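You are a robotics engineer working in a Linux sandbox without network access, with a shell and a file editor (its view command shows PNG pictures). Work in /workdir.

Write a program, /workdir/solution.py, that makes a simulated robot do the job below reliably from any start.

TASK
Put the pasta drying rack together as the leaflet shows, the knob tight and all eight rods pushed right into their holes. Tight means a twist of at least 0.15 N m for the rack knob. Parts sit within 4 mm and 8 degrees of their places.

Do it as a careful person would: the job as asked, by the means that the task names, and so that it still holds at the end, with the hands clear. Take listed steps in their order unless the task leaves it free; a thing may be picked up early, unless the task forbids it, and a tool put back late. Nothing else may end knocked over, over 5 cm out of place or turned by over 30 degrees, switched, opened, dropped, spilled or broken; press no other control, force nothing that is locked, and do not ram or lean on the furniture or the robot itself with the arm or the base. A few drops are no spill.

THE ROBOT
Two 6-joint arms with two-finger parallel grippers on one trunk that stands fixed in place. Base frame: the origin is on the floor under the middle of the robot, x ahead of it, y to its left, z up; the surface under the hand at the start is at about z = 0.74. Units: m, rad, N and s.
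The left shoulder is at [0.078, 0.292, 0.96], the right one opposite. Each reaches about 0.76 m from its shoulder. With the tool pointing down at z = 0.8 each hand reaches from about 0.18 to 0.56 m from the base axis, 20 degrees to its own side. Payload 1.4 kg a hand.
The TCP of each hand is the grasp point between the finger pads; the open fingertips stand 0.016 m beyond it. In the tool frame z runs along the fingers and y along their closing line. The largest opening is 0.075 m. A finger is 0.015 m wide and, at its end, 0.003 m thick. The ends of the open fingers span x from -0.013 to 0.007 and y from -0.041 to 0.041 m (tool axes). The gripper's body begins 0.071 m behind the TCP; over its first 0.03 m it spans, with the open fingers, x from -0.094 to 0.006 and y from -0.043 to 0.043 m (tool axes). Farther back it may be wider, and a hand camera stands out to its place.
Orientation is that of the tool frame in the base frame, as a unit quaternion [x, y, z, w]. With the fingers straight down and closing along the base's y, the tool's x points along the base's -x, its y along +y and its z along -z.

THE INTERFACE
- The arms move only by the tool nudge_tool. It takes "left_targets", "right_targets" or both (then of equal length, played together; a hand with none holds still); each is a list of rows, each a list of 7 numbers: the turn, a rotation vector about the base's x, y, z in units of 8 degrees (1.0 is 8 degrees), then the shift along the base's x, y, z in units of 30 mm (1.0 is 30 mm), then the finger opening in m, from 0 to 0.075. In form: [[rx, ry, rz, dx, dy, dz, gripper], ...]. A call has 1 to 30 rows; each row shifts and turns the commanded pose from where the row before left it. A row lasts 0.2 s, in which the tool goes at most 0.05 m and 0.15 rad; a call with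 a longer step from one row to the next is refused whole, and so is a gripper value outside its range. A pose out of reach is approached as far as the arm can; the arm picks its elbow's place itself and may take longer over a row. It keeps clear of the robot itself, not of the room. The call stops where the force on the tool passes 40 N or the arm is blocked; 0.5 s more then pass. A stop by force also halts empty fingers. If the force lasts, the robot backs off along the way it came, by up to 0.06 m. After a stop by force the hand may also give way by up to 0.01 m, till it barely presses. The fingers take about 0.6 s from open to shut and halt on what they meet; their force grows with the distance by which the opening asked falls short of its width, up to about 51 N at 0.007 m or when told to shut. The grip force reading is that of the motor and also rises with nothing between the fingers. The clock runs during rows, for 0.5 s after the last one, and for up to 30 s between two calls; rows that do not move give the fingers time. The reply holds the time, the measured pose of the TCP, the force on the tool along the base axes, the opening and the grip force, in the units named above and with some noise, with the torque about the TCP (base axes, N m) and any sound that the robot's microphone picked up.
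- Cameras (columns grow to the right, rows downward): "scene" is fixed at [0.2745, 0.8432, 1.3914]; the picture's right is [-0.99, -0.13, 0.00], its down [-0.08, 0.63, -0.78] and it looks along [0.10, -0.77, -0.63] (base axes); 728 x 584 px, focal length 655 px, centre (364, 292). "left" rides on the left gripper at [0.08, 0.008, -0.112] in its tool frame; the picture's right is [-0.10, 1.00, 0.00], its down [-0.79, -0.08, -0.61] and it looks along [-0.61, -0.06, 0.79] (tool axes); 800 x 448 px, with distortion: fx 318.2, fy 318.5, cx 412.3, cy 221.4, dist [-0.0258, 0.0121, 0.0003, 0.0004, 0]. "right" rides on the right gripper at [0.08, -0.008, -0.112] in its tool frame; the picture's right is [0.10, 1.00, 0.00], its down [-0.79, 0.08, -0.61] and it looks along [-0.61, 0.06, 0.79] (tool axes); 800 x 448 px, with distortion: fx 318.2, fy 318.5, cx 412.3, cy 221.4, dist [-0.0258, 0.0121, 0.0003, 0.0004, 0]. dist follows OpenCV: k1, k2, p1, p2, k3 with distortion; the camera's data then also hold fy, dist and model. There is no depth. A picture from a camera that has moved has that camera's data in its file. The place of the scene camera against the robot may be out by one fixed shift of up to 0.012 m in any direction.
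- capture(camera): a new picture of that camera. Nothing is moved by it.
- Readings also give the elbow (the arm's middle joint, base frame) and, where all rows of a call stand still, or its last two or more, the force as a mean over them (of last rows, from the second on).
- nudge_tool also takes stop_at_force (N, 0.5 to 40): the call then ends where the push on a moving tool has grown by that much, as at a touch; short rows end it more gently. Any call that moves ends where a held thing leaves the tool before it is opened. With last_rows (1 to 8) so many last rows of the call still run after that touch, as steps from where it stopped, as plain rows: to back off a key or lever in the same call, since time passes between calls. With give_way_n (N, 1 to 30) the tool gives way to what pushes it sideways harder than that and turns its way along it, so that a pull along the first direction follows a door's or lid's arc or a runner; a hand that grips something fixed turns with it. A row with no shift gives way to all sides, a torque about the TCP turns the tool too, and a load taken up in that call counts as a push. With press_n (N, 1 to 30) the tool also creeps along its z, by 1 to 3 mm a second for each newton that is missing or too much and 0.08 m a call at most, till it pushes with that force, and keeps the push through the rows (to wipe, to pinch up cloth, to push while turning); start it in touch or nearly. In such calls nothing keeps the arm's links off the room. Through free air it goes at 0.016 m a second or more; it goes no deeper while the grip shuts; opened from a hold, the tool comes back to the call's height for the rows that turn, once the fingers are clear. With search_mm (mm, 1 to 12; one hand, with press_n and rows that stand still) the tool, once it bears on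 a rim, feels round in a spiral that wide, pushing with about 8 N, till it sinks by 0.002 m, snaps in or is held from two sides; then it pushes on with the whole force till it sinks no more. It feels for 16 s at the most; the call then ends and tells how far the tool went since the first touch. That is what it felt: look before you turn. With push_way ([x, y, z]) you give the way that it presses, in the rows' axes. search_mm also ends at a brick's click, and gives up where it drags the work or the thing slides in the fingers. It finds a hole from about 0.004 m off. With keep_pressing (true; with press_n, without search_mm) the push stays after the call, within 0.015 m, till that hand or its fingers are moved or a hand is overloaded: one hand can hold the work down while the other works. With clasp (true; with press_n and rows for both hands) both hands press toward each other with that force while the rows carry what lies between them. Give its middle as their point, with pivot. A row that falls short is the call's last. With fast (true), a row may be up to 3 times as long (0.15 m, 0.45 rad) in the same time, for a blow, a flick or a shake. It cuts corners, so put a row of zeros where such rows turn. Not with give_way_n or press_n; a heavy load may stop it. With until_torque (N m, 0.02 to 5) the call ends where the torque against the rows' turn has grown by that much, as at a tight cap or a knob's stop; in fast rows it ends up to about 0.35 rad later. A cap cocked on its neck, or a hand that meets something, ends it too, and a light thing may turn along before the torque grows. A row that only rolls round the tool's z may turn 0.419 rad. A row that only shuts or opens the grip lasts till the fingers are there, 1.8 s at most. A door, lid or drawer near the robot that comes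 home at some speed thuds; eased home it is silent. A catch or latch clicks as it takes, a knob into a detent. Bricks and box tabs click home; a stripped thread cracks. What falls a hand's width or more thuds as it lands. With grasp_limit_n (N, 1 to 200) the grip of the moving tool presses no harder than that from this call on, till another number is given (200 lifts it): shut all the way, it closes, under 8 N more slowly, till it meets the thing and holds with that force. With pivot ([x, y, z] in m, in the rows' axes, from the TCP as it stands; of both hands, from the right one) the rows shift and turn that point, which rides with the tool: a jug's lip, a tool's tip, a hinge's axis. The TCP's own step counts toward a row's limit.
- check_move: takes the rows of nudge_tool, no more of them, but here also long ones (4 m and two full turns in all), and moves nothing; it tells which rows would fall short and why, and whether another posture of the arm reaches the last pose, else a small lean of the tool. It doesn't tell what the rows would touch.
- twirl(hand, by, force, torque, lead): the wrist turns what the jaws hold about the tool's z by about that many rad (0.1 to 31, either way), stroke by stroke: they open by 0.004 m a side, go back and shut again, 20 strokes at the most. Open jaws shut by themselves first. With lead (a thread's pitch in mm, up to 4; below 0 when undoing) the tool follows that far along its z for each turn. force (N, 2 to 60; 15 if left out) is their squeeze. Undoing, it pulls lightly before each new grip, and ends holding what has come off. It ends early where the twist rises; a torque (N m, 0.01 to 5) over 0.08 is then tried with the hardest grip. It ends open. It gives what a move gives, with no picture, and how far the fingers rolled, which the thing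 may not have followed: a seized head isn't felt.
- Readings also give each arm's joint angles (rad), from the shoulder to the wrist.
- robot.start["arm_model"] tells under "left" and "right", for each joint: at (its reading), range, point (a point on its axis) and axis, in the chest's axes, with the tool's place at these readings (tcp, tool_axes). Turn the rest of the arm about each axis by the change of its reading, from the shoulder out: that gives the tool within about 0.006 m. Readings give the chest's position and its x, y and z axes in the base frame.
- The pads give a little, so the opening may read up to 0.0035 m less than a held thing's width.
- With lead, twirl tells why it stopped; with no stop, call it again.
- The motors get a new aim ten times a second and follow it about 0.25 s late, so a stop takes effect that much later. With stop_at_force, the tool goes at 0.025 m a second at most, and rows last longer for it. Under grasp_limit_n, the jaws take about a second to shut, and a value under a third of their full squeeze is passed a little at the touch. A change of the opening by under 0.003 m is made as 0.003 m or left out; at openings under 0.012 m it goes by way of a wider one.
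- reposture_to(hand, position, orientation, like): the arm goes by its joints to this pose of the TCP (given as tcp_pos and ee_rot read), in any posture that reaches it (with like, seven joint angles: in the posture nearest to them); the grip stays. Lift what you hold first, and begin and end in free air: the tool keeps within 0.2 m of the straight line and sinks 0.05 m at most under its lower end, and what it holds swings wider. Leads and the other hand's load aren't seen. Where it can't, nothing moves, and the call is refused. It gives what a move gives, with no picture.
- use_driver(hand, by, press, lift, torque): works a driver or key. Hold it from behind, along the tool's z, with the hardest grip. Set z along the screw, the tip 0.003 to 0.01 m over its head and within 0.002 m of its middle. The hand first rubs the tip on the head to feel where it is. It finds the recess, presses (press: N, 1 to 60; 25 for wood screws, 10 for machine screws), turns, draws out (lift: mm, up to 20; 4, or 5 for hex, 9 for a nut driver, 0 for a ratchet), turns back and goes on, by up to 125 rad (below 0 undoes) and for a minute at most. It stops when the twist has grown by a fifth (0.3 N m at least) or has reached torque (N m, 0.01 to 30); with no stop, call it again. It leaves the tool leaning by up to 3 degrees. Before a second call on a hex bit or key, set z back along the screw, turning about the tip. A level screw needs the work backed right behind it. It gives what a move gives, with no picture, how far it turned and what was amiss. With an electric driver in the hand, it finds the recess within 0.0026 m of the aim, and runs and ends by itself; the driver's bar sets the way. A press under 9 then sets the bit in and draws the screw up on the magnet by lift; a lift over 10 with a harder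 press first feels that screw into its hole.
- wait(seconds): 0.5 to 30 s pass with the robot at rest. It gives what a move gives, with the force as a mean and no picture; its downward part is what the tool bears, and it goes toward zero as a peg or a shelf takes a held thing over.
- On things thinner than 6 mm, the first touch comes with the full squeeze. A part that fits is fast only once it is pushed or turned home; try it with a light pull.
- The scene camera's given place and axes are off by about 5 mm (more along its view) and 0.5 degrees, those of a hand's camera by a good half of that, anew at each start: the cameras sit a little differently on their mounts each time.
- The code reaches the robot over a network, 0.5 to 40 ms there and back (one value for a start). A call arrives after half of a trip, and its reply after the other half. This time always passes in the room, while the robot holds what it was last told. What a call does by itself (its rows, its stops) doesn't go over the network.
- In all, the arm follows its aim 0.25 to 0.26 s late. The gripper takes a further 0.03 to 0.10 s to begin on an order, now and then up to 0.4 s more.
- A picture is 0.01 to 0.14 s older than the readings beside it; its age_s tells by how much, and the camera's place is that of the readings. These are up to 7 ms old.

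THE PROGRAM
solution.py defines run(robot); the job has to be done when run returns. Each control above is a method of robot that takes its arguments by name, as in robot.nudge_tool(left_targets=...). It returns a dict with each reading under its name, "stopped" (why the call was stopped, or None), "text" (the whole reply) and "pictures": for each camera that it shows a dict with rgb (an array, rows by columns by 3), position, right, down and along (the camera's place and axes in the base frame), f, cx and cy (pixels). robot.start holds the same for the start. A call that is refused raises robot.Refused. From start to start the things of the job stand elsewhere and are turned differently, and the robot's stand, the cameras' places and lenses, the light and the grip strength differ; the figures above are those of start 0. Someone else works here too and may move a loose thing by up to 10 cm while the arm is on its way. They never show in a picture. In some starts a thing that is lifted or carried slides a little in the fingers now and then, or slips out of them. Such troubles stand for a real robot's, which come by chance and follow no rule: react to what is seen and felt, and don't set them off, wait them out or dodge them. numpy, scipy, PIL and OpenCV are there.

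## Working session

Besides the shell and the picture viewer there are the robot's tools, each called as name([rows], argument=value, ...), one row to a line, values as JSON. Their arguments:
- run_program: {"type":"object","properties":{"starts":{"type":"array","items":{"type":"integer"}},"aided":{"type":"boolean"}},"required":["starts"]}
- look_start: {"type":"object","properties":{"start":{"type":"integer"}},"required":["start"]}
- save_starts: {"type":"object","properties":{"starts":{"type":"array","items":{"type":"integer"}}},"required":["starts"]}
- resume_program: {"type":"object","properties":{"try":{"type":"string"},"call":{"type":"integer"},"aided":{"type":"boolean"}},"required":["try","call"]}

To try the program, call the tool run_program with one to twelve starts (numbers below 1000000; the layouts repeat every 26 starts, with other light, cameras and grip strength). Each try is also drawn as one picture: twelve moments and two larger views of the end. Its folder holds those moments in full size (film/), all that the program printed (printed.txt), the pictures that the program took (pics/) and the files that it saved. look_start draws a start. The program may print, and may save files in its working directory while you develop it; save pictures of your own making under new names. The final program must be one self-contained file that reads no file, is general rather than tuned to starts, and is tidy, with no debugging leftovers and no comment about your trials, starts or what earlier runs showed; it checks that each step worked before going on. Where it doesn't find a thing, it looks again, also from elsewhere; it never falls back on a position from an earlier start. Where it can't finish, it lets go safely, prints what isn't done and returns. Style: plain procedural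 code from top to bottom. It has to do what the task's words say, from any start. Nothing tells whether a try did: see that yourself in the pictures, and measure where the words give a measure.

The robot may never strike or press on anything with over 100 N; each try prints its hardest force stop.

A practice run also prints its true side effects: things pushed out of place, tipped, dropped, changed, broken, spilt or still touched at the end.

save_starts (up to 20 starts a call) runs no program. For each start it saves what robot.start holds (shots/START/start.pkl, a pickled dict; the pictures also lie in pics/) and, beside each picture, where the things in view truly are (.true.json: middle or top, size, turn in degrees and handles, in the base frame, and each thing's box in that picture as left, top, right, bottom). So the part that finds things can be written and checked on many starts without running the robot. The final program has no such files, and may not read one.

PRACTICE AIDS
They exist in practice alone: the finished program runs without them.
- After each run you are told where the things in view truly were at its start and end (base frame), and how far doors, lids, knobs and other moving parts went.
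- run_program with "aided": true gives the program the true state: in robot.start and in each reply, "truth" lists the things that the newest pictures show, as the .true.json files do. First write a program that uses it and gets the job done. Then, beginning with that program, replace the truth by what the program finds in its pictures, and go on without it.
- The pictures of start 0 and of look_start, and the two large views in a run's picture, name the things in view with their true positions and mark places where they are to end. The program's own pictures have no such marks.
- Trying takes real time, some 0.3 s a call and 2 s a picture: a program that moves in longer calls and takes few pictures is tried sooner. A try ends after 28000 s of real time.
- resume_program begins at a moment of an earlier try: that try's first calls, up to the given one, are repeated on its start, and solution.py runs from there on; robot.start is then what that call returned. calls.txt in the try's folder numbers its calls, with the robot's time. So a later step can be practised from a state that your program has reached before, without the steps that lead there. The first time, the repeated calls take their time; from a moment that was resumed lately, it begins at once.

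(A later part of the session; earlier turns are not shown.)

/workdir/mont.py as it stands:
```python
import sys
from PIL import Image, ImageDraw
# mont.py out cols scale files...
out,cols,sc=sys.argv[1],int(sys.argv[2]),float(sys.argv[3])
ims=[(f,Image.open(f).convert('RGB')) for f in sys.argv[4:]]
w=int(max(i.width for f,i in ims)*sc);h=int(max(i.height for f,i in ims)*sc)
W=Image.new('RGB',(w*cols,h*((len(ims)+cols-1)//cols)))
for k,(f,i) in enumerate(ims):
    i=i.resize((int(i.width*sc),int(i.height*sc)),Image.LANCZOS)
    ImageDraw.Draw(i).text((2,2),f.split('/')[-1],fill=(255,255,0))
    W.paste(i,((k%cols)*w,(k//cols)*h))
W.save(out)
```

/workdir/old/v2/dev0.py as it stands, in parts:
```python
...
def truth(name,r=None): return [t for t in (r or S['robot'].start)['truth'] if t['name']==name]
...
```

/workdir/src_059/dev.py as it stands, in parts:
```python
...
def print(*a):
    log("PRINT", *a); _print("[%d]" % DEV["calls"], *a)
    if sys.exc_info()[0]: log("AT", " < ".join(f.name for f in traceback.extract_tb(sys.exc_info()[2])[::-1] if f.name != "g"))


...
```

```bash
cd /workdir && cat src/looking.py src/finding.py
```

```text
# ---------------------------------------------------------------- looking

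OVERVIEWS = [(0.30, 0.23, 1.0, -8, 4), (0.40, 0.24, 0.98, -45, 12), (0.36, 0.30, 0.96, 22, 6), (0.44, 0.14, 0.99, -25, 22),
             (0.29, 0.15, 0.95, -55, -4), (0.33, 0.40, 0.96, -15, -2)]
AGREES, ABSENT = 0.62, 0.35


def picture(camera):
    return develop(WORLD["robot"].capture(camera=camera)["pictures"][camera], camera)


def overview_pose(hand, index):
    x, y, z, heading, lean = OVERVIEWS[index]
    return pose([x, y * SIDE[hand], z], tool_axes(np.radians(heading) * SIDE[hand], np.radians(lean)))


def search_missing(pic, fallen=False):
    """Enters the parts that are not known and that this picture shows."""
    before = known()
    if len(WORLD["rests"]) < 2:
        search_rests(pic)
    search(pic, [name for name in missing() if name not in RODS], fallen)
    for rod in [name for name in missing() if name in RODS and len(WORLD["rests"]) == 2]:
        search(pic, [rod], fallen, 0.8)
    if len(known()) > len(before):
        measure(pic, [name for name in known() if name not in before])


def tell_bars_apart(pic, evidence):
    """From straight above the two bars look alike; slanting views show which has its notch upward.

    Adds this picture's to the evidence that they are named rightly, and swaps them where it falls below zero."""
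    if LOWER in THINGS and UPPER in THINGS:
        places, poses = {name: THINGS.pop(name) for name in (LOWER, UPPER)}, {}
        for name, other in ((LOWER, UPPER), (UPPER, LOWER)):
            scores = [try_place(pic, bar, places[name]["T"], [0.002, 0.002, 0.001, 0.005, 0.005, 0.01])[0] for bar in (name, other)]
            evidence += (scores[0] - scores[1]) * (max(scores) > 0.7)
            poses[other] = places[name]["T"]
        THINGS.update(places)
        if evidence < 0:
            for name, T in poses.items():
                enter(name, T)
    return abs(evidence)


def survey():
    """Finds the table, the leaflet and all parts afresh, and learns how the arms and cameras truly stand.

    A part counts as sure once a second picture shows it too; until then, a picture that does not show it has it looked for again."""
    for name in known():
        forget(name)
    WORLD["rests"], pic = [], picture("scene")
    leaflets, edges, evidence, sure = [find_leaflet(pic)], [find_table_edge(pic)], 0.0, set(RODS)
    WORLD["leaflet"] = leaflets[0][1]
    search_missing(pic)
    for index in range(len(OVERVIEWS)):
        for hand in SIDE:
            if index > 2:
                travel(OTHER[hand], overview_pose(OTHER[hand], 0))
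            travel(hand, overview_pose(hand, index))
            pic = picture(hand)
            aim_camera(pic, known())
            scores = measure(pic, known())
            agreeing = {name for name in scores if scores[name] > 0.75}
            if len(agreeing) >= 2:
                sure |= agreeing
                for name in [name for name in scores if name not in sure and scores[name] < AGREES]:
                    forget(name)
                search_missing(pic)
                evidence = tell_bars_apart(pic, evidence)
        pic = picture("scene")
        measure(pic, known())
        search_missing(pic)
        if index < 2:
            leaflets.append(find_leaflet(pic))
            edges.append(find_table_edge(pic))
            WORLD["leaflet"] = max(leaflets, key=lambda found: found[0])[1]
        if index >= 1 and not missing() and sure == set(SHAPES):
            break
    if missing():
        raise Setback("not found: %s" % ", ".join(missing()))
    for rest, rods in zip(WORLD["rests"], (RODS[:4], RODS[4:])):
        rest[:2, 3] = np.mean([where(rod)[:2, 3] for rod in rods], 0)
    places = np.array([where(name)[:3, 3] for name in known()])
    WORLD["table"] = min(max(edges)[1], places[:, 0].min()), places[:, 1].min() - 0.06, places[:, 1].max() + 0.06


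def compare(pic, names, others=3):
    """Measures the named things in a picture, with a few near them that steady the camera's pose; returns how well they agree."""
    eye = camera_state(pic)[0][:3, 3]
    rest = sorted(view_of(pic, [name for name in known() if name not in names]), key=lambda name: np.linalg.norm(where(name)[:3, 3] - eye))
    scores = measure(pic, list(names) + rest[:others], AGREES)
    return [scores.get(name, 0.0) for name in names]


def look(camera, names):
    return compare(picture(camera), names)


def viewing_pose(hand, point, heading, lean, distance, angle):
    """The tool's pose from which its camera sees a point at a distance, so many degrees off the fingers' direction."""
    R = tool_axes(heading, np.radians(lean))
    sight = np.array([-np.sin(np.radians(angle)), 0, np.cos(np.radians(angle))])
    return pose(point - R @ (ARMS[hand]["mount"][:3, 3] + distance * sight), R)


def seen_from(hand, q, names, point):
    """How much of the named things' edges near a point the hand's camera would see from these joint angles."""
    now, ARMS[hand]["q"] = ARMS[hand]["q"], readings_for(hand, q)
    views = view_of(dict(WORLD["robot"].start["pictures"][hand], camera=hand), names)
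    ARMS[hand]["q"] = now
    return [views[name]["weight"] @ np.exp(-np.linalg.norm(apply(where(name), views[name]["X"]) - point, axis=1) / 0.08)
            if name in views else 0.0 for name in names]


def watch(hand, names, point, coming=(), anew=False):
    """Takes a hand to where its camera has a good view of the named things near a point, across the other camera's view or, anew, its own.

    The other arm may yet go to the joint angles in coming."""
    tilts = (25, 40, 55) if point[2] < TABLE + 0.1 else (55, 70)
    views = list(product((0, 25, -25, 50, -50, 75, -75), tilts, (0.2, 0.24, 0.3, 0.38)))
    poses = np.array([viewing_pose(hand, point, bearing(hand, point) + np.radians(swing), lean, distance, 17) for swing, lean, distance in views])
    Q, room = joints_for(hand, poses)
    gap = gaps(hand, Q, OPEN, obstacles(carried(hand)), load_balls(hand), [true_joints(OTHER[hand]), *coming])
    other_sight = unit(camera_state({"camera": hand if anew else OTHER[hand]})[0][:3, 3] - point)
    options = []
    for i in np.flatnonzero((room > 0.08) & (gap > 0.02)):
        repeat = abs(unit(apply(poses[i], ARMS[hand]["mount"][:3, 3]) - point) @ other_sight)
        options.append((4 * views[i][2] + (5 if anew else 1.5) * repeat + 0.25 * np.abs(Q[i] - ARMS[hand]["q"]).max(), i))
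    if not options:
        raise Setback("the %s hand finds no place to look from" % hand)
    best = min((cost - np.log(np.add(seen_from(hand, Q[i], names, point), 1)).sum(), i) for cost, i in sorted(options)[:25])[1]
    ARMS[hand]["opening"] = ARMS[hand]["opening"] if carried(hand) else OPEN
    travel(hand, poses[best])


# ---------------------------------------------------------------- finding things on the table

CELL = 0.002
FIELD_X, FIELD_Y = np.arange(0.16, 0.92, CELL), np.arange(-0.68, 0.68, CELL)
ROD_ON_REST, ROD_ROW = 0.019, (-0.0635, -0.0212, 0.0212, 0.0635)


def lying(name):
    """The ways in which a part lies about, the usual one first: height of its middle, its turn, half length and width, and yaw symmetry."""
    if name in (LOWER, UPPER):
        return [(0.014, np.eye(3), 0.118, 0.02, np.pi)]
    if name == POST:
        return [(0.013, ry(np.pi / 2), 0.128, 0.012, 2 * np.pi)]
    if name in (RED, GREEN):
        return [(0.012, np.eye(3), HUB_HALF, HUB_HALF, np.pi / 2), (HUB_HALF, rx(np.pi / 2), HUB_HALF, 0.014, np.pi)]
    if name == SPACER:
        return [(0.017, np.eye(3), 0.015, 0.015, np.pi / 2), (0.014, ry(np.pi / 2), 0.017, 0.014, np.pi)]
    if name == KNOB:
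        return [(0.016, np.eye(3), 0.015, 0.015, 0.0), (0.0155, ry(np.pi / 2 - 0.09), 0.016, 0.015, 2 * np.pi)]
    return [(height, ry(np.pi / 2), ROD_HALF, 0.005, np.pi) for height in (ROD_ON_REST, 0.005)]


def top_view(pic, colour, height):
    """A colour map laid on a level plane; rows run along the base's x, columns along its y."""
    x, y = np.meshgrid(FIELD_X, FIELD_Y, indexing="ij")
    P = apply(inv(camera_state(pic)[0]), np.dstack([x, y, np.full_like(x, TABLE + height)]))
    uv = project(pic, P)
    return lookup(pic["maps"][colour], uv) * in_frame(pic, P, uv, 1).astype(np.float32)


def likely_places(pic, name, way, count, row=(0.0,)):
    """The places (x, y, yaw) where a patch of the part's colour and size lies, or a row of such patches side by side."""
    height, _, length, width, period = way
    image = top_view(pic, SHAPES[name]["colour"], height)
    if name in (SPACER, KNOB):
        surround = 0.7 * image + 0.5 * (1 - top_view(pic, "table", height))
    else:
        surround = image
    cells = int((np.hypot(length, max(row)) + 0.035) / CELL)
    x, y = CELL * np.mgrid[-cells:cells + 1, -cells:cells + 1]
    yaws = np.arange(0, min(period, np.pi) - 0.01, min(0.26, 0.8 * width / length + 0.02)) if period else [0.0]
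    scores = []
    for yaw in yaws:
        across = np.min([np.abs(y * np.cos(yaw) - x * np.sin(yaw) - offset) for offset in row], 0)
        beyond = np.maximum(np.abs(x * np.cos(yaw) + y * np.sin(yaw)) - length, across - width)
        inner, outer = (beyond < 0).astype(np.float32), ((beyond > 0.6 * width) & (beyond < 0.6 * width + 0.012)).astype(np.float32)
        scores.append(cv2.filter2D(image, -1, inner / inner.sum()) - cv2.filter2D(surround, -1, outer / outer.sum()))
    best, turn_index = np.max(scores, 0), np.argmax(scores, 0)
    x, y = np.meshgrid(FIELD_X, FIELD_Y, indexing="ij")
    places = []
    while len(places) < count and best.max() > 0.2:
        i, j = np.unravel_index(best.argmax(), best.shape)
        yaw, dx, dy = yaws[turn_index[i, j]], x - FIELD_X[i], y - FIELD_Y[j]
        places.append((FIELD_X[i], FIELD_Y[j], yaw))
        best[(np.abs(dx * np.cos(yaw) + dy * np.sin(yaw)) < length + 0.02) & (np.abs(dy * np.cos(yaw) - dx * np.sin(yaw)) < width + 0.012)] = 0
    return places


def overlaps(name, T):
    """The known parts in whose room a part at T would lie."""
    balls = SHAPES[name]["balls"]
    centres = apply(T, balls[:, :3])
    return [other for other in THINGS if other in SHAPES and other != name
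            and (box_distance(centres, part_boxes(other, where(other))) < 0.3 * balls[:, 3]).mean() > 0.15]


def try_place(pic, name, T, doubt, frame=None):
    """Fits one part from a guess, the camera taken as it is believed; returns the agreement and the fitted pose."""
    P, before = WORLD["P"], THINGS.get(name)
    WORLD["P"] = np.zeros((SIZE, SIZE))
    put(name, T, np.zeros(6))
    loosen(name, doubt, frame)
    score = fit_picture(pic, [name])[0].get(name, 0.0)
    T = where(name)
    S = view_of(pic, [name]).get(name)
    whole = outline(SHAPES[name], apply(inv(T), camera_state(pic)[0][:3, 3]))[0]
    WORLD["P"] = P
    del THINGS[name]
    if before:
        THINGS[name] = before
    return (score * min(1.0, len(S["X"]) / len(whole) / 0.55) if S else 0.0), T


def misleading(pic, name, T):
    """Whether a place shows a part's colour anyway: the floor beyond the table's edge, or a known part high up in front of it."""
    C = camera_state(pic)[0]
    raised = [SHAPES[other]["solids"] @ inv(where(other)) @ C for other in known() if other != name and where(other)[2, 3] > TABLE + 0.05]
    covered = raised and behind_solids(apply(inv(C) @ T, SHAPES[name]["balls"][:, :3]), np.vstack(raised), 0.007).mean() > 0.5
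    return T[0, 3] < WORLD["table"][0] - 0.01 or covered


def suits_rests(name, T):
    """The rests are brown wood too: the knob is not looked for on one, nor a rod along a ridge. A rod lies high only on a rest."""
    on_rests = [inv(rest) @ T for rest in WORLD["rests"]]
    on_rests = [L for L in on_rests if (np.abs(L[:2, 3]) < np.add([0.06, 0.09], 0.01 * (name == KNOB))).all()]
    if name in RODS and len(WORLD["rests"]) == 2:
        along_ridge = any(abs(L[0, 2]) < 0.5 and abs(L[0, 3]) > 0.03 for L in on_rests)
        return bool(on_rests) == (T[2, 3] > TABLE + 0.012) and not along_ridge
    return name != KNOB or not on_rests


def try_lying(pic, name, way, x, y, yaw):
    """Fits a part that lies in the given way near a place; returns the agreement and the pose."""
    T = pose([x, y, TABLE + way[0]], rz(yaw) @ way[1])
    if overlaps(name, T) or misleading(pic, name, T) or not suits_rests(name, T):
        return 0.0, T
    score, T = try_place(pic, name, T, [0.006, 0.006, 0.001, 0.005, 0.005, 0.04 + 0.002 / way[2]])
    return score, pose([T[0, 3], T[1, 3], TABLE + way[0]], rz(yaw_of(T[:3, :3] @ way[1].T)) @ way[1])


def enter(name, T):
    put(name, T, [0.012, 0.012, 0.0005 if name in RODS else 1e-4, 0.001, 0.001, 0.06])


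def search(pic, names, fallen, need=0.72):
    """Looks in one picture for parts whose places are not known, fallen over if need be, and enters those that it finds."""
    tries = []
    for name in names:
        for way in lying(name)[:1 + fallen]:
            for x, y, yaw in likely_places(pic, name, way, 10 if name in RODS else 4):
                for extra in np.arange(0, way[4] + 1e-6 - 0.5, 0.52 if name in (SPACER, KNOB) else np.pi) if way[4] else (0,):
                    tries.append((*try_lying(pic, name, way, x, y, yaw + extra), name))
    for score, T, name in sorted(tries, key=lambda t: -t[0]):
        if score >= need and name not in THINGS and not overlaps(name, T):
            enter(name, T)
            if name in RODS and T[2, 3] > TABLE + 0.012:
                loosen(name, [0, 0, 0.003, 0.05, 0.05, 0])


def search_rests(pic):
    """Looks for rests with their four rods, and enters those that it finds."""
    way = lying(RODS[0])[0]
    found = []
    for x, y, yaw in likely_places(pic, RODS[0], way, 4, ROD_ROW):
        rest = pose([x, y, TABLE + 0.008], rz(yaw))
        if all(np.linalg.norm(T[:2, 3] - [x, y]) > 0.12 for T in WORLD["rests"]):
            fits = [try_lying(pic, RODS[0], way, *apply(rest, [0, offset, 0])[:2], yaw) for offset in ROD_ROW]
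            good = [(T, offset) for (score, T), offset in zip(fits, ROD_ROW) if score > 0.7]
            if len(good) == 4:
                R = rz(yaw + np.mean([wrap(np.arctan2(T[1, 2], T[0, 2]) - yaw, np.pi) for T, _ in good]))
                middle = np.mean([T[:3, 3] - offset * R[:, 1] for T, offset in good], 0)
                found.append((sum(score for score, _ in fits), pose([*middle[:2], TABLE], R)))
    for _, rest in sorted(found, key=lambda f: -f[0]):
        if len(WORLD["rests"]) < 2 and all(np.linalg.norm(T[:2, 3] - rest[:2, 3]) > 0.12 for T in WORLD["rests"]):
            for rod, offset in zip(RODS[4 * len(WORLD["rests"]):], ROD_ROW):
                enter(rod, rest @ pose([0, offset, way[0]], way[1]))
            WORLD["rests"].append(rest)


def yaw_of(R):
    return np.arctan2(R[1, 0] - R[0, 1], R[0, 0] + R[1, 1])


def find_leaflet(pic):
    """The leaflet's card as a box: the leaning rectangle that best covers a patch of paper colour."""
    C = inv(camera_state(pic)[0])
    inner = [(0, y, z) for y in np.linspace(-0.205, 0.205, 9) for z in np.linspace(0.012, 0.29, 6)]
    outer = [(0, y, -0.015) for y in np.linspace(-0.2, 0.2, 15)] + [(0, y, z) for y in (-0.235, 0.235) for z in np.linspace(0.01, 0.15, 4)]
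    places = np.array([(x, y, TABLE) for x in np.arange(0.5, 1.0, 0.01) for y in np.arange(-0.35, 0.35, 0.01)])
    best = (0.45, None)
    for yaw in np.radians(np.arange(-36, 37, 3)):
        R = rz(yaw) @ ry(np.pi / 6)
        P = apply(C, places[:, None] + np.array(inner + outer) @ R.T)
        uv = project(pic, P)
        seen = in_frame(pic, P, uv, 1)
        paper, table = lookup(pic["maps"]["white"], uv), lookup(pic["maps"]["table"], uv)
        score = np.where(seen, paper - table, 0.3)[:, :len(inner)].mean(1) * np.where(seen, table, 0.3)[:, len(inner):].mean(1)
        if score.max() > best[0]:
            best = (score.max(), pose(places[score.argmax()] + R @ [0.05, 0, 0.15], R))
    return best


def find_table_edge(pic):
    """How sharply the table's colour sets in at its near edge, and the x of that edge."""
    x, y = np.meshgrid(np.arange(0.15, 0.5, 0.003), np.arange(-0.45, 0.45, 0.01), indexing="ij")
    P = apply(inv(camera_state(pic)[0]), np.dstack([x, y, np.full_like(x, TABLE)]))
    share = lookup(pic["maps"]["table"], project(pic, P)).mean(1)
    rise = share[4:] - share[:-4]
    return rise.max(), x[rise.argmax() + 2, 0]


def part_boxes(name, T, grow=0.0):
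    return [(T @ pose(box[:3]), box[3:] + grow) for box in SHAPES[name]["boxes"]]


def box_distance(points, boxes, reach=0.11):
    """The signed distance from each point to the nearest of the boxes, up to a reach."""
    flat = np.reshape(points, (-1, 3))
    nearest, heights = np.full(len(flat), reach), flat[:, 2].copy()
    for T, half in boxes:
        span = np.abs(T[:3, :3]) @ half + reach
        near = np.flatnonzero(np.abs(heights - T[2, 3]) < span[2])
        near = near[np.abs(flat[near, 1] - T[1, 3]) < span[1]]
        if len(near):
            x, y, z = np.abs(T[:3, :3].T @ (flat[near] - T[:3, 3]).T) - half[:, None]
            outside = np.sqrt(np.maximum(x, 0) ** 2 + np.maximum(y, 0) ** 2 + np.maximum(z, 0) ** 2)
            nearest[near] = np.minimum(nearest[near], outside + np.minimum(np.maximum(x, np.maximum(y, z)), 0))
    return nearest.reshape(np.shape(points)[:-1])
```

```bash
cd /workdir && cat src/belief.py
```

```text
# ---------------------------------------------------------------- what is known: one Kalman filter for arms, cameras and parts

STIFFNESS = np.array([80.0, 80.0, 80.0, 10.0, 10.0, 10.0])
# An arm's error figures: each joint's offset, flex, play, backlash and slack; then its trim, its stand and its camera's mount.
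OFFSET, SLACK, TRIM, STAND, MOUNT = slice(0, 6), slice(24, 30), slice(30, 33), slice(33, 39), slice(39, 45)
SLACK_SIZE = np.array([0.8, 0.5, 0.5, 1.1, 1.1, 1.1]) * 1e-3
ARM_ERRORS = 1e-3 * np.concatenate([np.zeros(6), [0, 0.8, 0.5, 7, 7, 0], [0, 0, 0, 1, 2, 0], [-2.5, -0.4, -0.1, -0.1, -0.6, -0.5], np.zeros(21)])
ARM_DOUBT = 1e-3 * np.concatenate([[15, 15, 15, 55, 50, 50], [0.5, 0.7, 1, 5, 6, 3], [0, 0, 0, 1.5, 1.5, 1], [1.2, 0.4, 0.3, 0.5, 0.5, 0.5],
                                   1e3 * SLACK_SIZE, [5, 5, 5], [2.5, 2.5, 2.5, 12, 12, 5], [2.5, 2.5, 4.5, 6, 6, 6]])
LINK_CENTRES = np.array([[0, 1, 0, 0, 0, 0], [0, 0.5, 0.5, 0, 0, 0], [0, 0, 0.5, 0.5, 0, 0], [0, 0, 0, 0.3, 0.7, 0], [0, 0, 0, 0, 1, 0], [0, 0, 0, 0, 1, 0]])
LINK_WEIGHTS = np.triu(np.tile(9.81 * np.array([0, 1.24, 0.85, 0.46, 0.35, 0.55]), (6, 1)))
NAMES = ["scene"] + list(SHAPES)
SLOT = {hand: slice(45 * i, 45 * i + 45) for i, hand in enumerate(SIDE)}
SLOT.update({name: slice(90 + 6 * i, 96 + 6 * i) for i, name in enumerate(NAMES)})
SIZE = 90 + 6 * len(NAMES)

ARMS = {}
THINGS = {}
WORLD = {}


def moved(T, twist):
    return T @ pose(twist[:3], turn(twist[3:]))


def skew(v):
    return np.array([[0, -v[2], v[1]], [v[2], 0, -v[0]], [-v[1], v[0], 0]])


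def adjoint(T):
    A = np.zeros((6, 6))
    A[:3, :3] = A[3:, 3:] = T[:3, :3]
    A[:3, 3:] = skew(T[:3, 3]) @ T[:3, :3]
    return A


def arm_doubt(hand):
    """The covariance of an arm's error figures; its trim about cancels what the others do to the fingertips over the table."""
    T = pose([0.38, 0.2 * SIDE[hand], 0.85], tool_axes(-0.3 * SIDE[hand], 0))
    A = np.eye(45)
    A[TRIM, OFFSET] = -jacobian(hand, solve_arm(hand, T)[0])[:3]
    A[TRIM, STAND][:, 3:] = skew(T[:3, 3] - arm_base(hand))
    return A @ np.diag(ARM_DOUBT ** 2) @ A.T


def error_terms(hand, q):
    """The matrix that turns an arm's error figures into the difference between true and read joint angles.

    The trim is a fixed shift of the TCP that the joints make up, which takes much of them where the elbow is nearly straight."""
    points, axes, T = chain(hand, q)
    centres = LINK_CENTRES @ points + np.array([0, 0, 0, 0, 0.03, 0.09])[:, None] * T[..., None, :3, 2]
    torque = cross(LINK_WEIGHTS @ centres - LINK_WEIGHTS.sum(1)[:, None] * points, axes)[..., 2] + ARMS[hand]["load"]
    J = np.concatenate([cross(axes, T[..., None, :3, 3] - points), axes], -1)
    one = np.ones_like(torque)
    terms = [np.eye(6) * d[..., None] for d in (one, torque - [0, 9, 4.2, 0, 0, 0], np.tanh(torque / 0.06), one * ARMS[hand]["way"], one)]
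    return np.concatenate(terms + [np.linalg.solve(J @ J.swapaxes(-1, -2) + 1e-4 * np.eye(6), J[..., :3])], -1)


def true_joints(hand, q=None):
    q = ARMS[hand]["q"] if q is None else q
    return q + error_terms(hand, q) @ ARMS[hand]["errors"][:33]


def readings_for(hand, true):
    """The joint readings that go with true joint angles."""
    q = true = np.asarray(true)
    for _ in range(25):
        miss = true - true_joints(hand, q)
        q = np.maximum(q + miss, [-9, -9, STRAIGHT + 0.25, -9, -9, -9])
        if np.abs(miss).max() < 2e-4:
            break
    return q


def stand_pose(hand):
    return moved(pose(arm_base(hand)), ARMS[hand]["errors"][STAND]) @ pose(-arm_base(hand))


def tool_state(hand):
    """The true pose of the tool, and its twist in the base frame for each figure of the filter."""
    q, stand = ARMS[hand]["q"], stand_pose(hand)
    terms = error_terms(hand, q)
    points, axes, T = chain(hand, q + terms @ ARMS[hand]["errors"][:33])
    J = np.zeros((6, SIZE))
    J[:, SLOT[hand]][:, :33] = adjoint(stand) @ np.vstack([cross(points, axes).T, axes.T]) @ terms
    J[:, SLOT[hand]][:, STAND] = adjoint(pose(arm_base(hand)))
    return stand @ T, J


def tool_pose(hand):
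    return stand_pose(hand) @ forward(hand, true_joints(hand))


def joints_for(hand, T):
    """The true joint angles for poses of the tool, and the room left to the limits of these and of their readings."""
    true, room = solve_arm(hand, inv(stand_pose(hand)) @ T)
    inward = np.maximum(0.0, rz(-SIDE[hand] * true[..., 0])[..., 0] @ -ARMS[hand]["errors"][TRIM]) / 0.129
    read_bend = np.maximum(0.3, 1.24 * np.sqrt(inward))
    spare = true[..., 2] - STRAIGHT - read_bend - inward / read_bend
    room = np.array(np.minimum(np.where(room < 0, room, limit_room(true)), 0.04 + np.minimum(spare, 0.25 * spare)))
    close = (room > 0) & (limit_room(true) < 0.35)
    room[close] = np.minimum(room[close], limit_room(2 * true[close] - true_joints(hand, true[close])))
    return true, room


def state(name):
    """The pose of a hand or a thing, and its twist in the base frame for each figure of the filter."""
    if name in SIDE:
        return tool_state(name)
    thing = THINGS[name]
    T, J = state(thing["parent"]) if thing["parent"] else (np.eye(4), np.zeros((6, SIZE)))
    T = T @ thing["T"]
    J[:, SLOT[name]] += adjoint(T)
    return T, J


def where(name):
    if name in SIDE:
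        return tool_pose(name)
    parent = THINGS[name]["parent"]
    return where(parent) @ THINGS[name]["T"] if parent else THINGS[name]["T"].copy()


def mount_pose(hand):
    return moved(ARMS[hand]["mount"], ARMS[hand]["errors"][MOUNT])


def camera_state(pic):
    if pic["camera"] == "scene":
        return state("scene")
    hand = pic["camera"]
    T, J = tool_state(hand)
    T = T @ mount_pose(hand)
    J[:, SLOT[hand]][:, MOUNT] += adjoint(T)
    return T, J


def known():
    return [name for name in SHAPES if name in THINGS]


def missing():
    return [name for name in SHAPES if name not in THINGS]


def carrier(name):
    """The hand that carries a thing, or None."""
    while name and name not in SIDE:
        name = THINGS[name]["parent"]
    return name


def loosen(name, doubt, frame=None):
    """Adds doubt about a thing's pose: three shifts and three turns in a frame, or about its middle along the base's axes."""
    T = where(name)
    A = adjoint(inv(T) @ (pose(T[:3, 3]) if frame is None else frame))
    WORLD["P"][SLOT[name], SLOT[name]] += A @ np.diag(np.square(doubt)) @ A.T


def put(name, T, doubt, parent=None):
    """Starts afresh on a thing, at the pose T in its parent's frame."""
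    THINGS[name] = {"T": T.copy(), "parent": parent}
    WORLD["P"][SLOT[name], :] = WORLD["P"][:, SLOT[name]] = 0
    loosen(name, doubt)


def hand_over(name, parent):
    """From now on the thing moves with another parent; what is known about it is kept."""
    T, J = state(name)
    base, K = state(parent) if parent else (np.eye(4), 0)
    A, P = adjoint(inv(T)) @ (J - K), WORLD["P"]
    rows = A @ P
    P[SLOT[name], :], P[:, SLOT[name]] = rows, rows.T
    P[SLOT[name], SLOT[name]] = rows @ A.T
    THINGS[name] = {"T": inv(base) @ T, "parent": parent}


def relabel(name, T):
    """Gives a part the pose T, in which it looks the same as before."""
    S = inv(where(name)) @ T
    A, P = adjoint(inv(S)), WORLD["P"]
    THINGS[name]["T"] = THINGS[name]["T"] @ S
    P[SLOT[name], :] = A @ P[SLOT[name], :]
    P[:, SLOT[name]] = P[:, SLOT[name]] @ A.T


def forget(name):
    """A part is no longer where it was, and neither is anything that sat on it."""
    for child in [child for child in known() if THINGS[child]["parent"] == name]:
        forget(child)
    del THINGS[name]
    WORLD["rack"] = [part for part in WORLD["rack"] if part != name]
    WORLD["holes"] = {hole: rod for hole, rod in WORLD["holes"].items() if rod != name}
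    WORLD["home"] = WORLD["home"] & set(WORLD["holes"])
    WORLD["tight"] = WORLD["tight"] and name != KNOB


def snapshot():
    return {hand: ARMS[hand]["errors"] for hand in SIDE}, {name: thing["T"] for name, thing in THINGS.items()}


def restore(saved, change=np.zeros(SIZE)):
    for hand, errors in saved[0].items():
        ARMS[hand]["errors"] = errors + change[SLOT[hand]]
    for name, T in saved[1].items():
        THINGS[name]["T"] = moved(T, change[SLOT[name]])


def note_joints(hand, q):
    """Takes in new joint readings; the part of the arm's error that follows no rule fades as the joints move."""
    arm, P = ARMS[hand], WORLD["P"]
    step = q - arm["q"]
    arm["way"] = np.clip(arm["way"] + step / 0.003, -1, 1)
    arm["q"] = q
    keep = np.exp(-np.abs(step).sum() / 1.2)
    index = np.arange(SIZE)[SLOT[hand]][SLACK]
    arm["errors"] = arm["errors"].copy()
    arm["errors"][SLACK] *= keep
    P[index, :] *= keep
    P[:, index] *= keep
    P[index, index] += (1 - keep ** 2) * SLACK_SIZE ** 2


def develop(pic, camera):
    """Adds the smoothed picture and its colour maps; colours are judged against the table's, as this camera sees it."""
    pic = dict(pic, camera=camera)
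    tint = tints(pic["rgb"])
    C = camera_state(pic)[0]
    grid = np.array([(x, y, TABLE) for x in np.arange(0.38, 0.64, 0.01) for y in np.arange(-0.5, 0.5, 0.01)])
    P = apply(inv(C), grid)
    uv = project(pic, P)
    seen = in_frame(pic, P, uv)
    solids, balls = screens(pic, C, [])
    seen[seen] = ~(behind_solids(P[seen], solids, 0.004) | behind_balls(P[seen], balls))
    if seen.sum() > 150:
        values = lookup(tint, uv[seen][None])[0]
        values = values[values[:, 0] < np.percentile(values[:, 0], 30) + 0.05]
        WORLD["table tint"].setdefault(camera, []).append(np.median(values, 0))
    table_tints = WORLD["table tint"].get(camera, [np.array([-0.2, 0.0, 4.5])])
    pic["smooth"] = cv2.GaussianBlur(pic["rgb"].astype(np.float32), (0, 0), 0.6)
    pic["maps"] = colour_maps(tint - np.median(table_tints, 0))
    return pic


def screens(pic, C, names):
    """The convex bodies and balls, in the camera's frame, that can hide things: the robot and the named parts."""
    solids, balls = [TRUNK_SOLID[None] @ C], []
    for hand in SIDE:
        solids.append(gripper_solids(round(ARMS[hand]["width"], 3)) @ inv(tool_pose(hand)) @ C)
        if hand != pic["camera"]:
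            centres, radii = arm_balls(hand, [true_joints(hand)], 0.0)
            radii = radii + (pic["camera"] == "scene") * np.where(radii > 0.04, 0.035, 0.012)
            balls.append(np.column_stack([apply(inv(C), centres[0]), radii])[FINGER_BALLS:])
    solids += [SHAPES[name]["solids"] @ inv(where(name)) @ C for name in names]
    return np.vstack(solids), np.vstack(balls)


def view_of(pic, names):
    """The visible edge samples of the named things, as they are believed to lie."""
    C = camera_state(pic)[0]
    solids, balls = screens(pic, C, [])
    poses = {name: inv(C) @ where(name) for name in THINGS if name in SHAPES}
    bodies = {name: SHAPES[name]["solids"] @ inv(T) for name, T in poses.items()}
    found = {}
    for name in names:
        sight = unit(poses[name][:3, 3])
        near = [bodies[n] for n, T in poses.items() if n != name and np.linalg.norm(np.cross(T[:3, 3], sight)) < 0.28]
        S = edge_samples(pic, SHAPES[name], poses[name], np.vstack([solids] + near), balls)
        if S["weight"].sum() > 5:
            found[name] = S
    return found


def relative_state(pic, names):
    """The things' poses in the camera's frame, and their own twists for each figure of the filter."""
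    C, K = camera_state(pic)
    states = [state(name) for name in names]
    return [inv(C) @ T for T, _ in states], np.vstack([adjoint(inv(T)) @ (J - K) for T, J in states])


def picture_doubt(pic, name, T):
    """What one picture cannot tell of a thing's pose T in the camera's frame, however many edges it shows."""
    sight = T[:3, 3] @ T[:3, :3] * (0.03 if carrier(name) == pic["camera"] else 0.012 if name == KNOB else 0.004)
    return block_diag(np.eye(3) * (7e-4 * max(T[2, 3], 0.15)) ** 2 + np.outer(sight, sight), np.eye(3) * 0.002 ** 2)


def fit_picture(pic, names):
    """Bends the belief until the named things' edges lie on the picture's.

    Returns how well each thing agrees (0 to 1) and the covariance that would follow."""
    saved, P = snapshot(), WORLD["P"]
    change, shrink = np.zeros(SIZE), 1.0
    names = list(view_of(pic, names))
    if not names:
        return {}, P
    count = len(names)
    poses, A = relative_state(pic, names)
    floor = block_diag(*[picture_doubt(pic, name, T) for name, T in zip(names, poses)])
    first = A @ P @ A.T
    own = np.zeros(6 * count)
    for _ in range(9):
        views = view_of(pic, names)
        poses, A = relative_state(pic, names)
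        prior = A @ P @ A.T + floor
        start = A @ change + own
        twist = own.copy()
        widest = 0.0
        for i, name in enumerate(names):
            if name in views:
                S, k = views[name], slice(6 * i, 6 * i + 6)
                J = edge_rows(pic, S, poses[i])[1]
                S["spread"] = np.clip(shrink * np.minimum(1.5 * np.sqrt(np.abs(((J @ first[k, k]) * J).sum(1))) + 1, 24), 0.8, None)
                widest = max(widest, S["spread"].max())
                find_edges(pic, SHAPES[name]["colour"], S, int(2 * S["spread"].max() + 2))
        for _ in range(3):
            H, pull = np.zeros((6 * count, 6 * count)), np.zeros(6 * count)
            for i, name in enumerate(names):
                if name in views:
                    S, k = views[name], slice(6 * i, 6 * i + 6)
                    now, S["J"] = edge_rows(pic, S, moved(poses[i], twist[k]))
                    gap, S["trust"] = match_edges(S, now, S["spread"])
                    w = S["trust"] * S["weight"] / S["spread"] ** 2 * np.where(S["rim"], 1, np.minimum(1, 2 / S["spread"]))
                    H[k, k], pull[k] = S["J"].T @ (S["J"] * w[:, None]), S["J"].T @ (w * gap)
            gain = np.linalg.inv(np.eye(6 * count) + H @ prior)
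            force = gain @ (pull + H @ (start + twist - own))
            twist = prior @ force - start + own
        change, own = P @ A.T @ force, floor @ force
        restore(saved, change)
        if widest < 0.81:
            break
        shrink *= 0.6
    AP = A @ P
    after = P - AP.T @ gain @ H @ AP
    return {name: agreement(S) for name, S in views.items()}, (after + after.T) / 2


def agreement(S):
    """The share of a thing's edges that were found, with an eye on the direction in which the fewest were."""
    found = np.minimum(1, S["trust"] / np.where(S["rim"], 0.45, 0.3))
    weight = S["weight"] * np.where(S["rim"], 1, 0.5)
    n = S["normal"]
    spare = 1.5 * np.eye(2)
    least = eigh(n.T @ (n * (weight * found)[:, None]) + 0.7 * spare, n.T @ (n * weight[:, None]) + spare, eigvals_only=True)[0]
    return float(np.sqrt(max(least, 0) * (weight @ found) / weight.sum()))


def measure(pic, names, need=0.62):
    """Updates the belief from the things that the picture agrees with, and returns each one's agreement.

    One that does not agree at first is tried again by itself, once the others have set the camera right."""
    saved, scores = snapshot(), {}
    while names:
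        now, P = fit_picture(pic, names)
        scores.update(now)
        names = [name for name in now if now[name] >= need]
        if len(names) == len(now):
            WORLD["P"] = P
            break
        restore(saved)
    for name in [name for name in scores if names and name not in names]:
        saved = snapshot()
        now, P = fit_picture(pic, [name])
        scores[name] = now.get(name, 0.0)
        if scores[name] >= need:
            WORLD["P"] = P
        else:
            restore(saved)
    return scores


def take_in(A, miss, doubt):
    """Updates the belief from a plain measurement: A times the filter's figures lies off by miss."""
    P = WORLD["P"]
    gain = np.linalg.solve(A @ P @ A.T + np.diag(np.square(doubt)), A @ P).T
    restore(snapshot(), gain @ miss)
    P = P - gain @ A @ P
    WORLD["P"] = (P + P.T) / 2


def measure_arc(pic, name, centre, axis, inside, outside):
    """Updates the belief from the upper half of a circle, as wide as a rod, that parts two of the picture's maps on a thing."""
    (T,), A = relative_state(pic, [name])
    side, angles = unit(np.cross(axis, UP)), np.linspace(-1.75, 1.75, 21)[:, None]
    spokes = np.cos(angles) * np.cross(side, axis) + np.sin(angles) * side
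    inner, outer = (project(pic, apply(T @ inv(where(name)), centre + radius * spokes)) for radius in (0.0041, 0.0059))
    shifts = np.mgrid[-7:7.1:0.25, -7:7.1:0.25].reshape(2, -1).T
    merit = (lookup(inside, inner + shifts[:, None]) * lookup(outside, outer + shifts[:, None])).mean(1)
    if merit.max() > 0.17:
        weights = np.maximum(merit - 0.75 * merit.max(), 0)
        spread, ways = eigh(np.cov(shifts.T, aweights=weights, bias=True))
        X = np.tile(apply(inv(where(name)), centre + 0.003 * spokes[10]), (2, 1))
        J = edge_rows(pic, {"X": X, "uv": project(pic, apply(T, X)), "normal": ways.T}, T)[1]
        take_in(J @ A, np.average(shifts, 0, weights) @ ways, np.sqrt(spread + (0.15 / merit.max()) ** 2))


def aim_camera(pic, names):
    """Turns a hand camera's believed pose until the named parts lie on patches of their colours."""
    C, J = camera_state(pic)
    A = adjoint(inv(C)) @ J
    spread, centre = A @ WORLD["P"] @ A.T, np.zeros(6)
    solids, balls = screens(pic, C, [])
    points = {}
    for name in names:
        P = apply(inv(C) @ where(name), SHAPES[name]["balls"][:, :3])
        P = P[in_frame(pic, P, project(pic, P), -30) & ~behind_solids(P, solids, 0.004) & ~behind_balls(P, balls)]
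        if len(P):
            points[name] = P
    if len(points) < 2:
        return
    inverse, chance = np.linalg.inv(spread), np.random.default_rng(0)
    for blur, count in ((5, 4000), (3, 1500), (2, 1000), (1.5, 1000)):
        twists = chance.multivariate_normal(centre, spread, count)
        turns = Rotation.from_rotvec(twists[:, 3:]).as_matrix()
        soft = {colour: cv2.GaussianBlur(pic["maps"][colour], (0, 0), blur) for colour in {SHAPES[n]["colour"] for n in points}}
        merit = -0.03 * ((twists @ inverse) * twists).sum(1)
        for name, P in points.items():
            P = (P - twists[:, None, :3]) @ turns
            uv = project(pic, P)
            merit += np.where(in_frame(pic, P, uv, 0), lookup(soft[SHAPES[name]["colour"]], uv), 0.3).mean(1)
        best = twists[np.argsort(-merit)[:30]]
        centre, spread = best[:8].mean(0), np.cov(best.T) + 0.05 * spread
    take_in(A[3:], centre[3:] + np.cross(unit(np.vstack(list(points.values())).mean(0)), centre[:3]) / 0.5, [0.012, 0.012, 0.03])


# ---------------------------------------------------------------- the robot's body

TRUNK_BOXES = [(pose([0.05, 0, 0.83]), np.array([0.125, 0.44, 0.032])), (pose([-0.03, 0, 1.3]), np.array([0.04, 0.04, 0.5])),
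               (pose([0.06, 0.3, 0.92]), np.array([0.05, 0.055, 0.08])), (pose([0.06, -0.3, 0.92]), np.array([0.05, 0.055, 0.08]))]
TRUNK_SOLID = solid([(x, y, z) for x in (-0.075, 0.18) for y in (-0.445, 0.445) for z in (0.79, 0.862)])
FINGER = np.array([(-0.002, 0.002, 0.013, 0.003), (0.003, 0.002, 0.012, 0.003), (0.002, 0.003, 0.003, 0.004), (-0.01, 0.003, 0.002, 0.004),
                   (0.001, 0.005, -0.012, 0.006), (-0.018, 0.005, -0.012, 0.006), (-0.002, 0.009, -0.032, 0.01), (-0.028, 0.009, -0.032, 0.01),
                   (-0.007, 0.015, -0.057, 0.015), (-0.033, 0.015, -0.057, 0.015), (-0.058, 0.015, -0.06, 0.015), (-0.083, 0.015, -0.059, 0.012)])
FINGER_BALLS, NO_BALLS = 2 * len(FINGER), np.zeros((0, 4))
PALM = np.array([(x, y, -0.085, 0.019) for x in (-0.011, -0.044, -0.077) for y in (-0.027, 0, 0.027)]
                + [(-0.044, 0, -0.125, 0.036), (-0.044, 0, -0.166, 0.038), (0.0, 0, -0.125, 0.011), (0.02, 0, -0.122, 0.011),
                   (0.04, 0, -0.12, 0.011), (0.06, 0, -0.118, 0.011), (0.082, 0, -0.115, 0.023)])


def hand_balls(width):
    return np.vstack([FINGER * [1, s, 1, 1] + [0, s * width / 2, 0, 0] for s in (-1, 1)] + [PALM])


def arm_balls(hand, Q, width, extra=NO_BALLS):
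    """Balls that cover the arm, and extra ones in the tool frame, for each row of joint angles: centres and radii."""
    local = np.vstack([hand_balls(width), extra])
    points, axes, T = chain(hand, Q)
    bulge, (shoulder, elbow, wrist, knuckle) = SIDE[hand] * axes[:, 4], points[:, 1:5].swapaxes(0, 1)
    links = [knuckle + 0.055 * bulge, (wrist + knuckle) / 2 + 0.04 * bulge, wrist]
    links += [elbow + (wrist - elbow) * f for f in (0.8, 0.6, 0.4, 0.2, 0)] + [shoulder + (elbow - shoulder) * f for f in (0.8, 0.6, 0.4)]
    centres = np.concatenate([local[:, :3] @ T[:, :3, :3].swapaxes(1, 2) + T[:, None, :3, 3], np.stack(links, 1)], 1)
    radii = np.concatenate([local[:, 3], [0.038, 0.036, 0.042, 0.04, 0.042, 0.045, 0.055, 0.055, 0.048, 0.04, 0.038]])
    return apply(stand_pose(hand), centres), radii
```

```bash
cd /workdir/runs/059_start304 && ls ov | sed -n 85,125p | tr '\n' ' '; python3 ../../mont.py /workdir/tmp/m.png 3 0.5 ov/193_left.jpg ov/196_right.jpg ov/197_left.jpg ov/201_right.jpg ov/202_left.jpg ov/215_left.jpg; python3 - <<'E'
import json
for l in open('/workdir/runs/059_start304/truth.jsonl'):
    c,t=json.loads(l)
    if 183<c<232: print(c,[(x['name'][:6],x['centre'],x.get('yaw')) for x in t if x['name'] in('white spacer','rack post','red hub')])
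E
```

```text
209_left.jpg 211_right.jpg 212_left.jpg 214_right.jpg 215_left.jpg 219_right.jpg 220_left.jpg 223_right.jpg 224_left.jpg 226_right.jpg 227_left.jpg 232_right.jpg 233_left.jpg 237_right.jpg 238_left.jpg 242_right.jpg 243_left.jpg 249_right.jpg 250_left.jpg 254_right.jpg 255_left.jpg 259_right.jpg 260_left.jpg 265_right.jpg 266_left.jpg 270_right.jpg 271_left.jpg 275_right.jpg 276_left.jpg 282_right.jpg 283_left.jpg 287_right.jpg 288_left.jpg 290_left.jpg 291_right.jpg 292_scene.jpg 295_left.jpg 297_right.jpg 298_left.jpg 300_left.jpg 301_right.jpg 184 [('rack p', [0.411, -0.003, 0.876], -135.0), ('red hu', [0.411, -0.003, 0.93], -134.0), ('white ', [0.593, 0.046, 0.786], 154.0)]
185 [('rack p', [0.411, -0.003, 0.876], -135.0), ('red hu', [0.411, -0.003, 0.93], -134.0), ('white ', [0.593, 0.046, 0.786], 154.0)]
187 [('rack p', [0.411, -0.003, 0.876], -135.0), ('red hu', [0.411, -0.003, 0.93], -134.0), ('white ', [0.41, -0.001, 1.045], 136.0)]
189 [('rack p', [0.411, -0.003, 0.876], -135.0), ('red hu', [0.411, -0.003, 0.93], -134.0), ('white ', [0.41, -0.001, 1.045], 136.0)]
190 [('rack p', [0.411, -0.003, 0.876], -135.0), ('red hu', [0.411, -0.003, 0.93], -134.0), ('white ', [0.41, -0.001, 1.045], 136.0)]
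192 [('rack p', [0.411, -0.003, 0.876], -135.0), ('red hu', [0.411, -0.003, 0.93], -134.0), ('white ', [0.411, -0.003, 1.022], 136.0)]
193 [('rack p', [0.411, -0.003, 0.876], -135.0), ('red hu', [0.411, -0.003, 0.93], -134.0), ('white ', [0.411, -0.003, 1.022], 136.0)]
196 [('rack p', [0.411, -0.003, 0.876], -135.0), ('red hu', [0.411, -0.003, 0.93], -134.0), ('white ', [0.411, -0.004, 1.021], 135.0)]
197 [('rack p', [0.411, -0.003, 0.876], -135.0), ('red hu', [0.411, -0.003, 0.93], -134.0), ('white ', [0.411, -0.004, 1.021], 135.0)]
201 [('rack p', [0.415, -0.006, 0.877], -135.0), ('red hu', [0.416, -0.007, 0.93], -135.0), ('white ', [0.408, -0.002, 1.025], 135.0)]
202 [('rack p', [0.415, -0.006, 0.877], -135.0), ('red hu', [0.416, -0.007, 0.93], -135.0), ('white ', [0.408, -0.002, 1.025], 135.0)]
204 [('rack p', [0.411, -0.003, 0.876], -135.0), ('red hu', [0.411, -0.003, 0.93], -135.0), ('white ', [0.407, 0.0, 1.044], 135.0)]
205 [('rack p', [0.411, -0.003, 0.876], -135.0), ('red hu', [0.411, -0.003, 0.93], -135.0), ('white ', [0.407, 0.0, 1.044], 135.0)]
206 [('rack p', [0.411, -0.003, 0.876], -135.0), ('red hu', [0.411, -0.003, 0.93], -135.0), ('white ', [0.407, 0.0, 1.044], 135.0)]
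209 [('rack p', [0.411, -0.003, 0.876], -135.0), ('red hu', [0.411, -0.003, 0.93], -135.0), ('white ', [0.406, 0.002, 1.046], 135.0)]
211 [('rack p', [0.411, -0.003, 0.876], -135.0), ('red hu', [0.411, -0.003, 0.93], -135.0), ('white ', [0.406, 0.002, 1.046], 135.0)]
212 [('rack p', [0.411, -0.003, 0.876], -135.0), ('red hu', [0.411, -0.003, 0.93], -135.0), ('white ', [0.406, 0.002, 1.046], 135.0)]
214 [('rack p', [0.411, -0.003, 0.876], -135.0), ('red hu', [0.411, -0.003, 0.93], -135.0), ('white ', [0.408, 0.002, 1.023], 135.0)]
215 [('rack p', [0.411, -0.003, 0.876], -135.0), ('red hu', [0.411, -0.003, 0.93], -135.0), ('white ', [0.408, 0.002, 1.023], 135.0)]
219 [('rack p', [0.411, -0.003, 0.876], -135.0), ('red hu', [0.411, -0.003, 0.93], -135.0), ('white ', [0.408, 0.001, 1.022], 135.0)]
220 [('rack p', [0.411, -0.003, 0.876], -135.0), ('red hu', [0.411, -0.003, 0.93], -135.0), ('white ', [0.408, 0.001, 1.022], 135.0)]
223 [('rack p', [0.411, -0.003, 0.876], -135.0), ('red hu', [0.411, -0.003, 0.93], -135.0), ('white ', [0.407, -0.001, 1.022], 135.0)]
224 [('rack p', [0.411, -0.003, 0.876], -135.0), ('red hu', [0.411, -0.003, 0.93], -135.0), ('white ', [0.407, -0.001, 1.022], 135.0)]
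226 [('rack p', [0.411, -0.003, 0.876], -135.0), ('red hu', [0.411, -0.003, 0.93], -135.0), ('white ', [0.407, 0.0, 1.023], 135.0)]
227 [('rack p', [0.411, -0.003, 0.876], -135.0), ('red hu', [0.411, -0.003, 0.93], -135.0), ('white ', [0.407, 0.0, 1.023], 135.0)]
```

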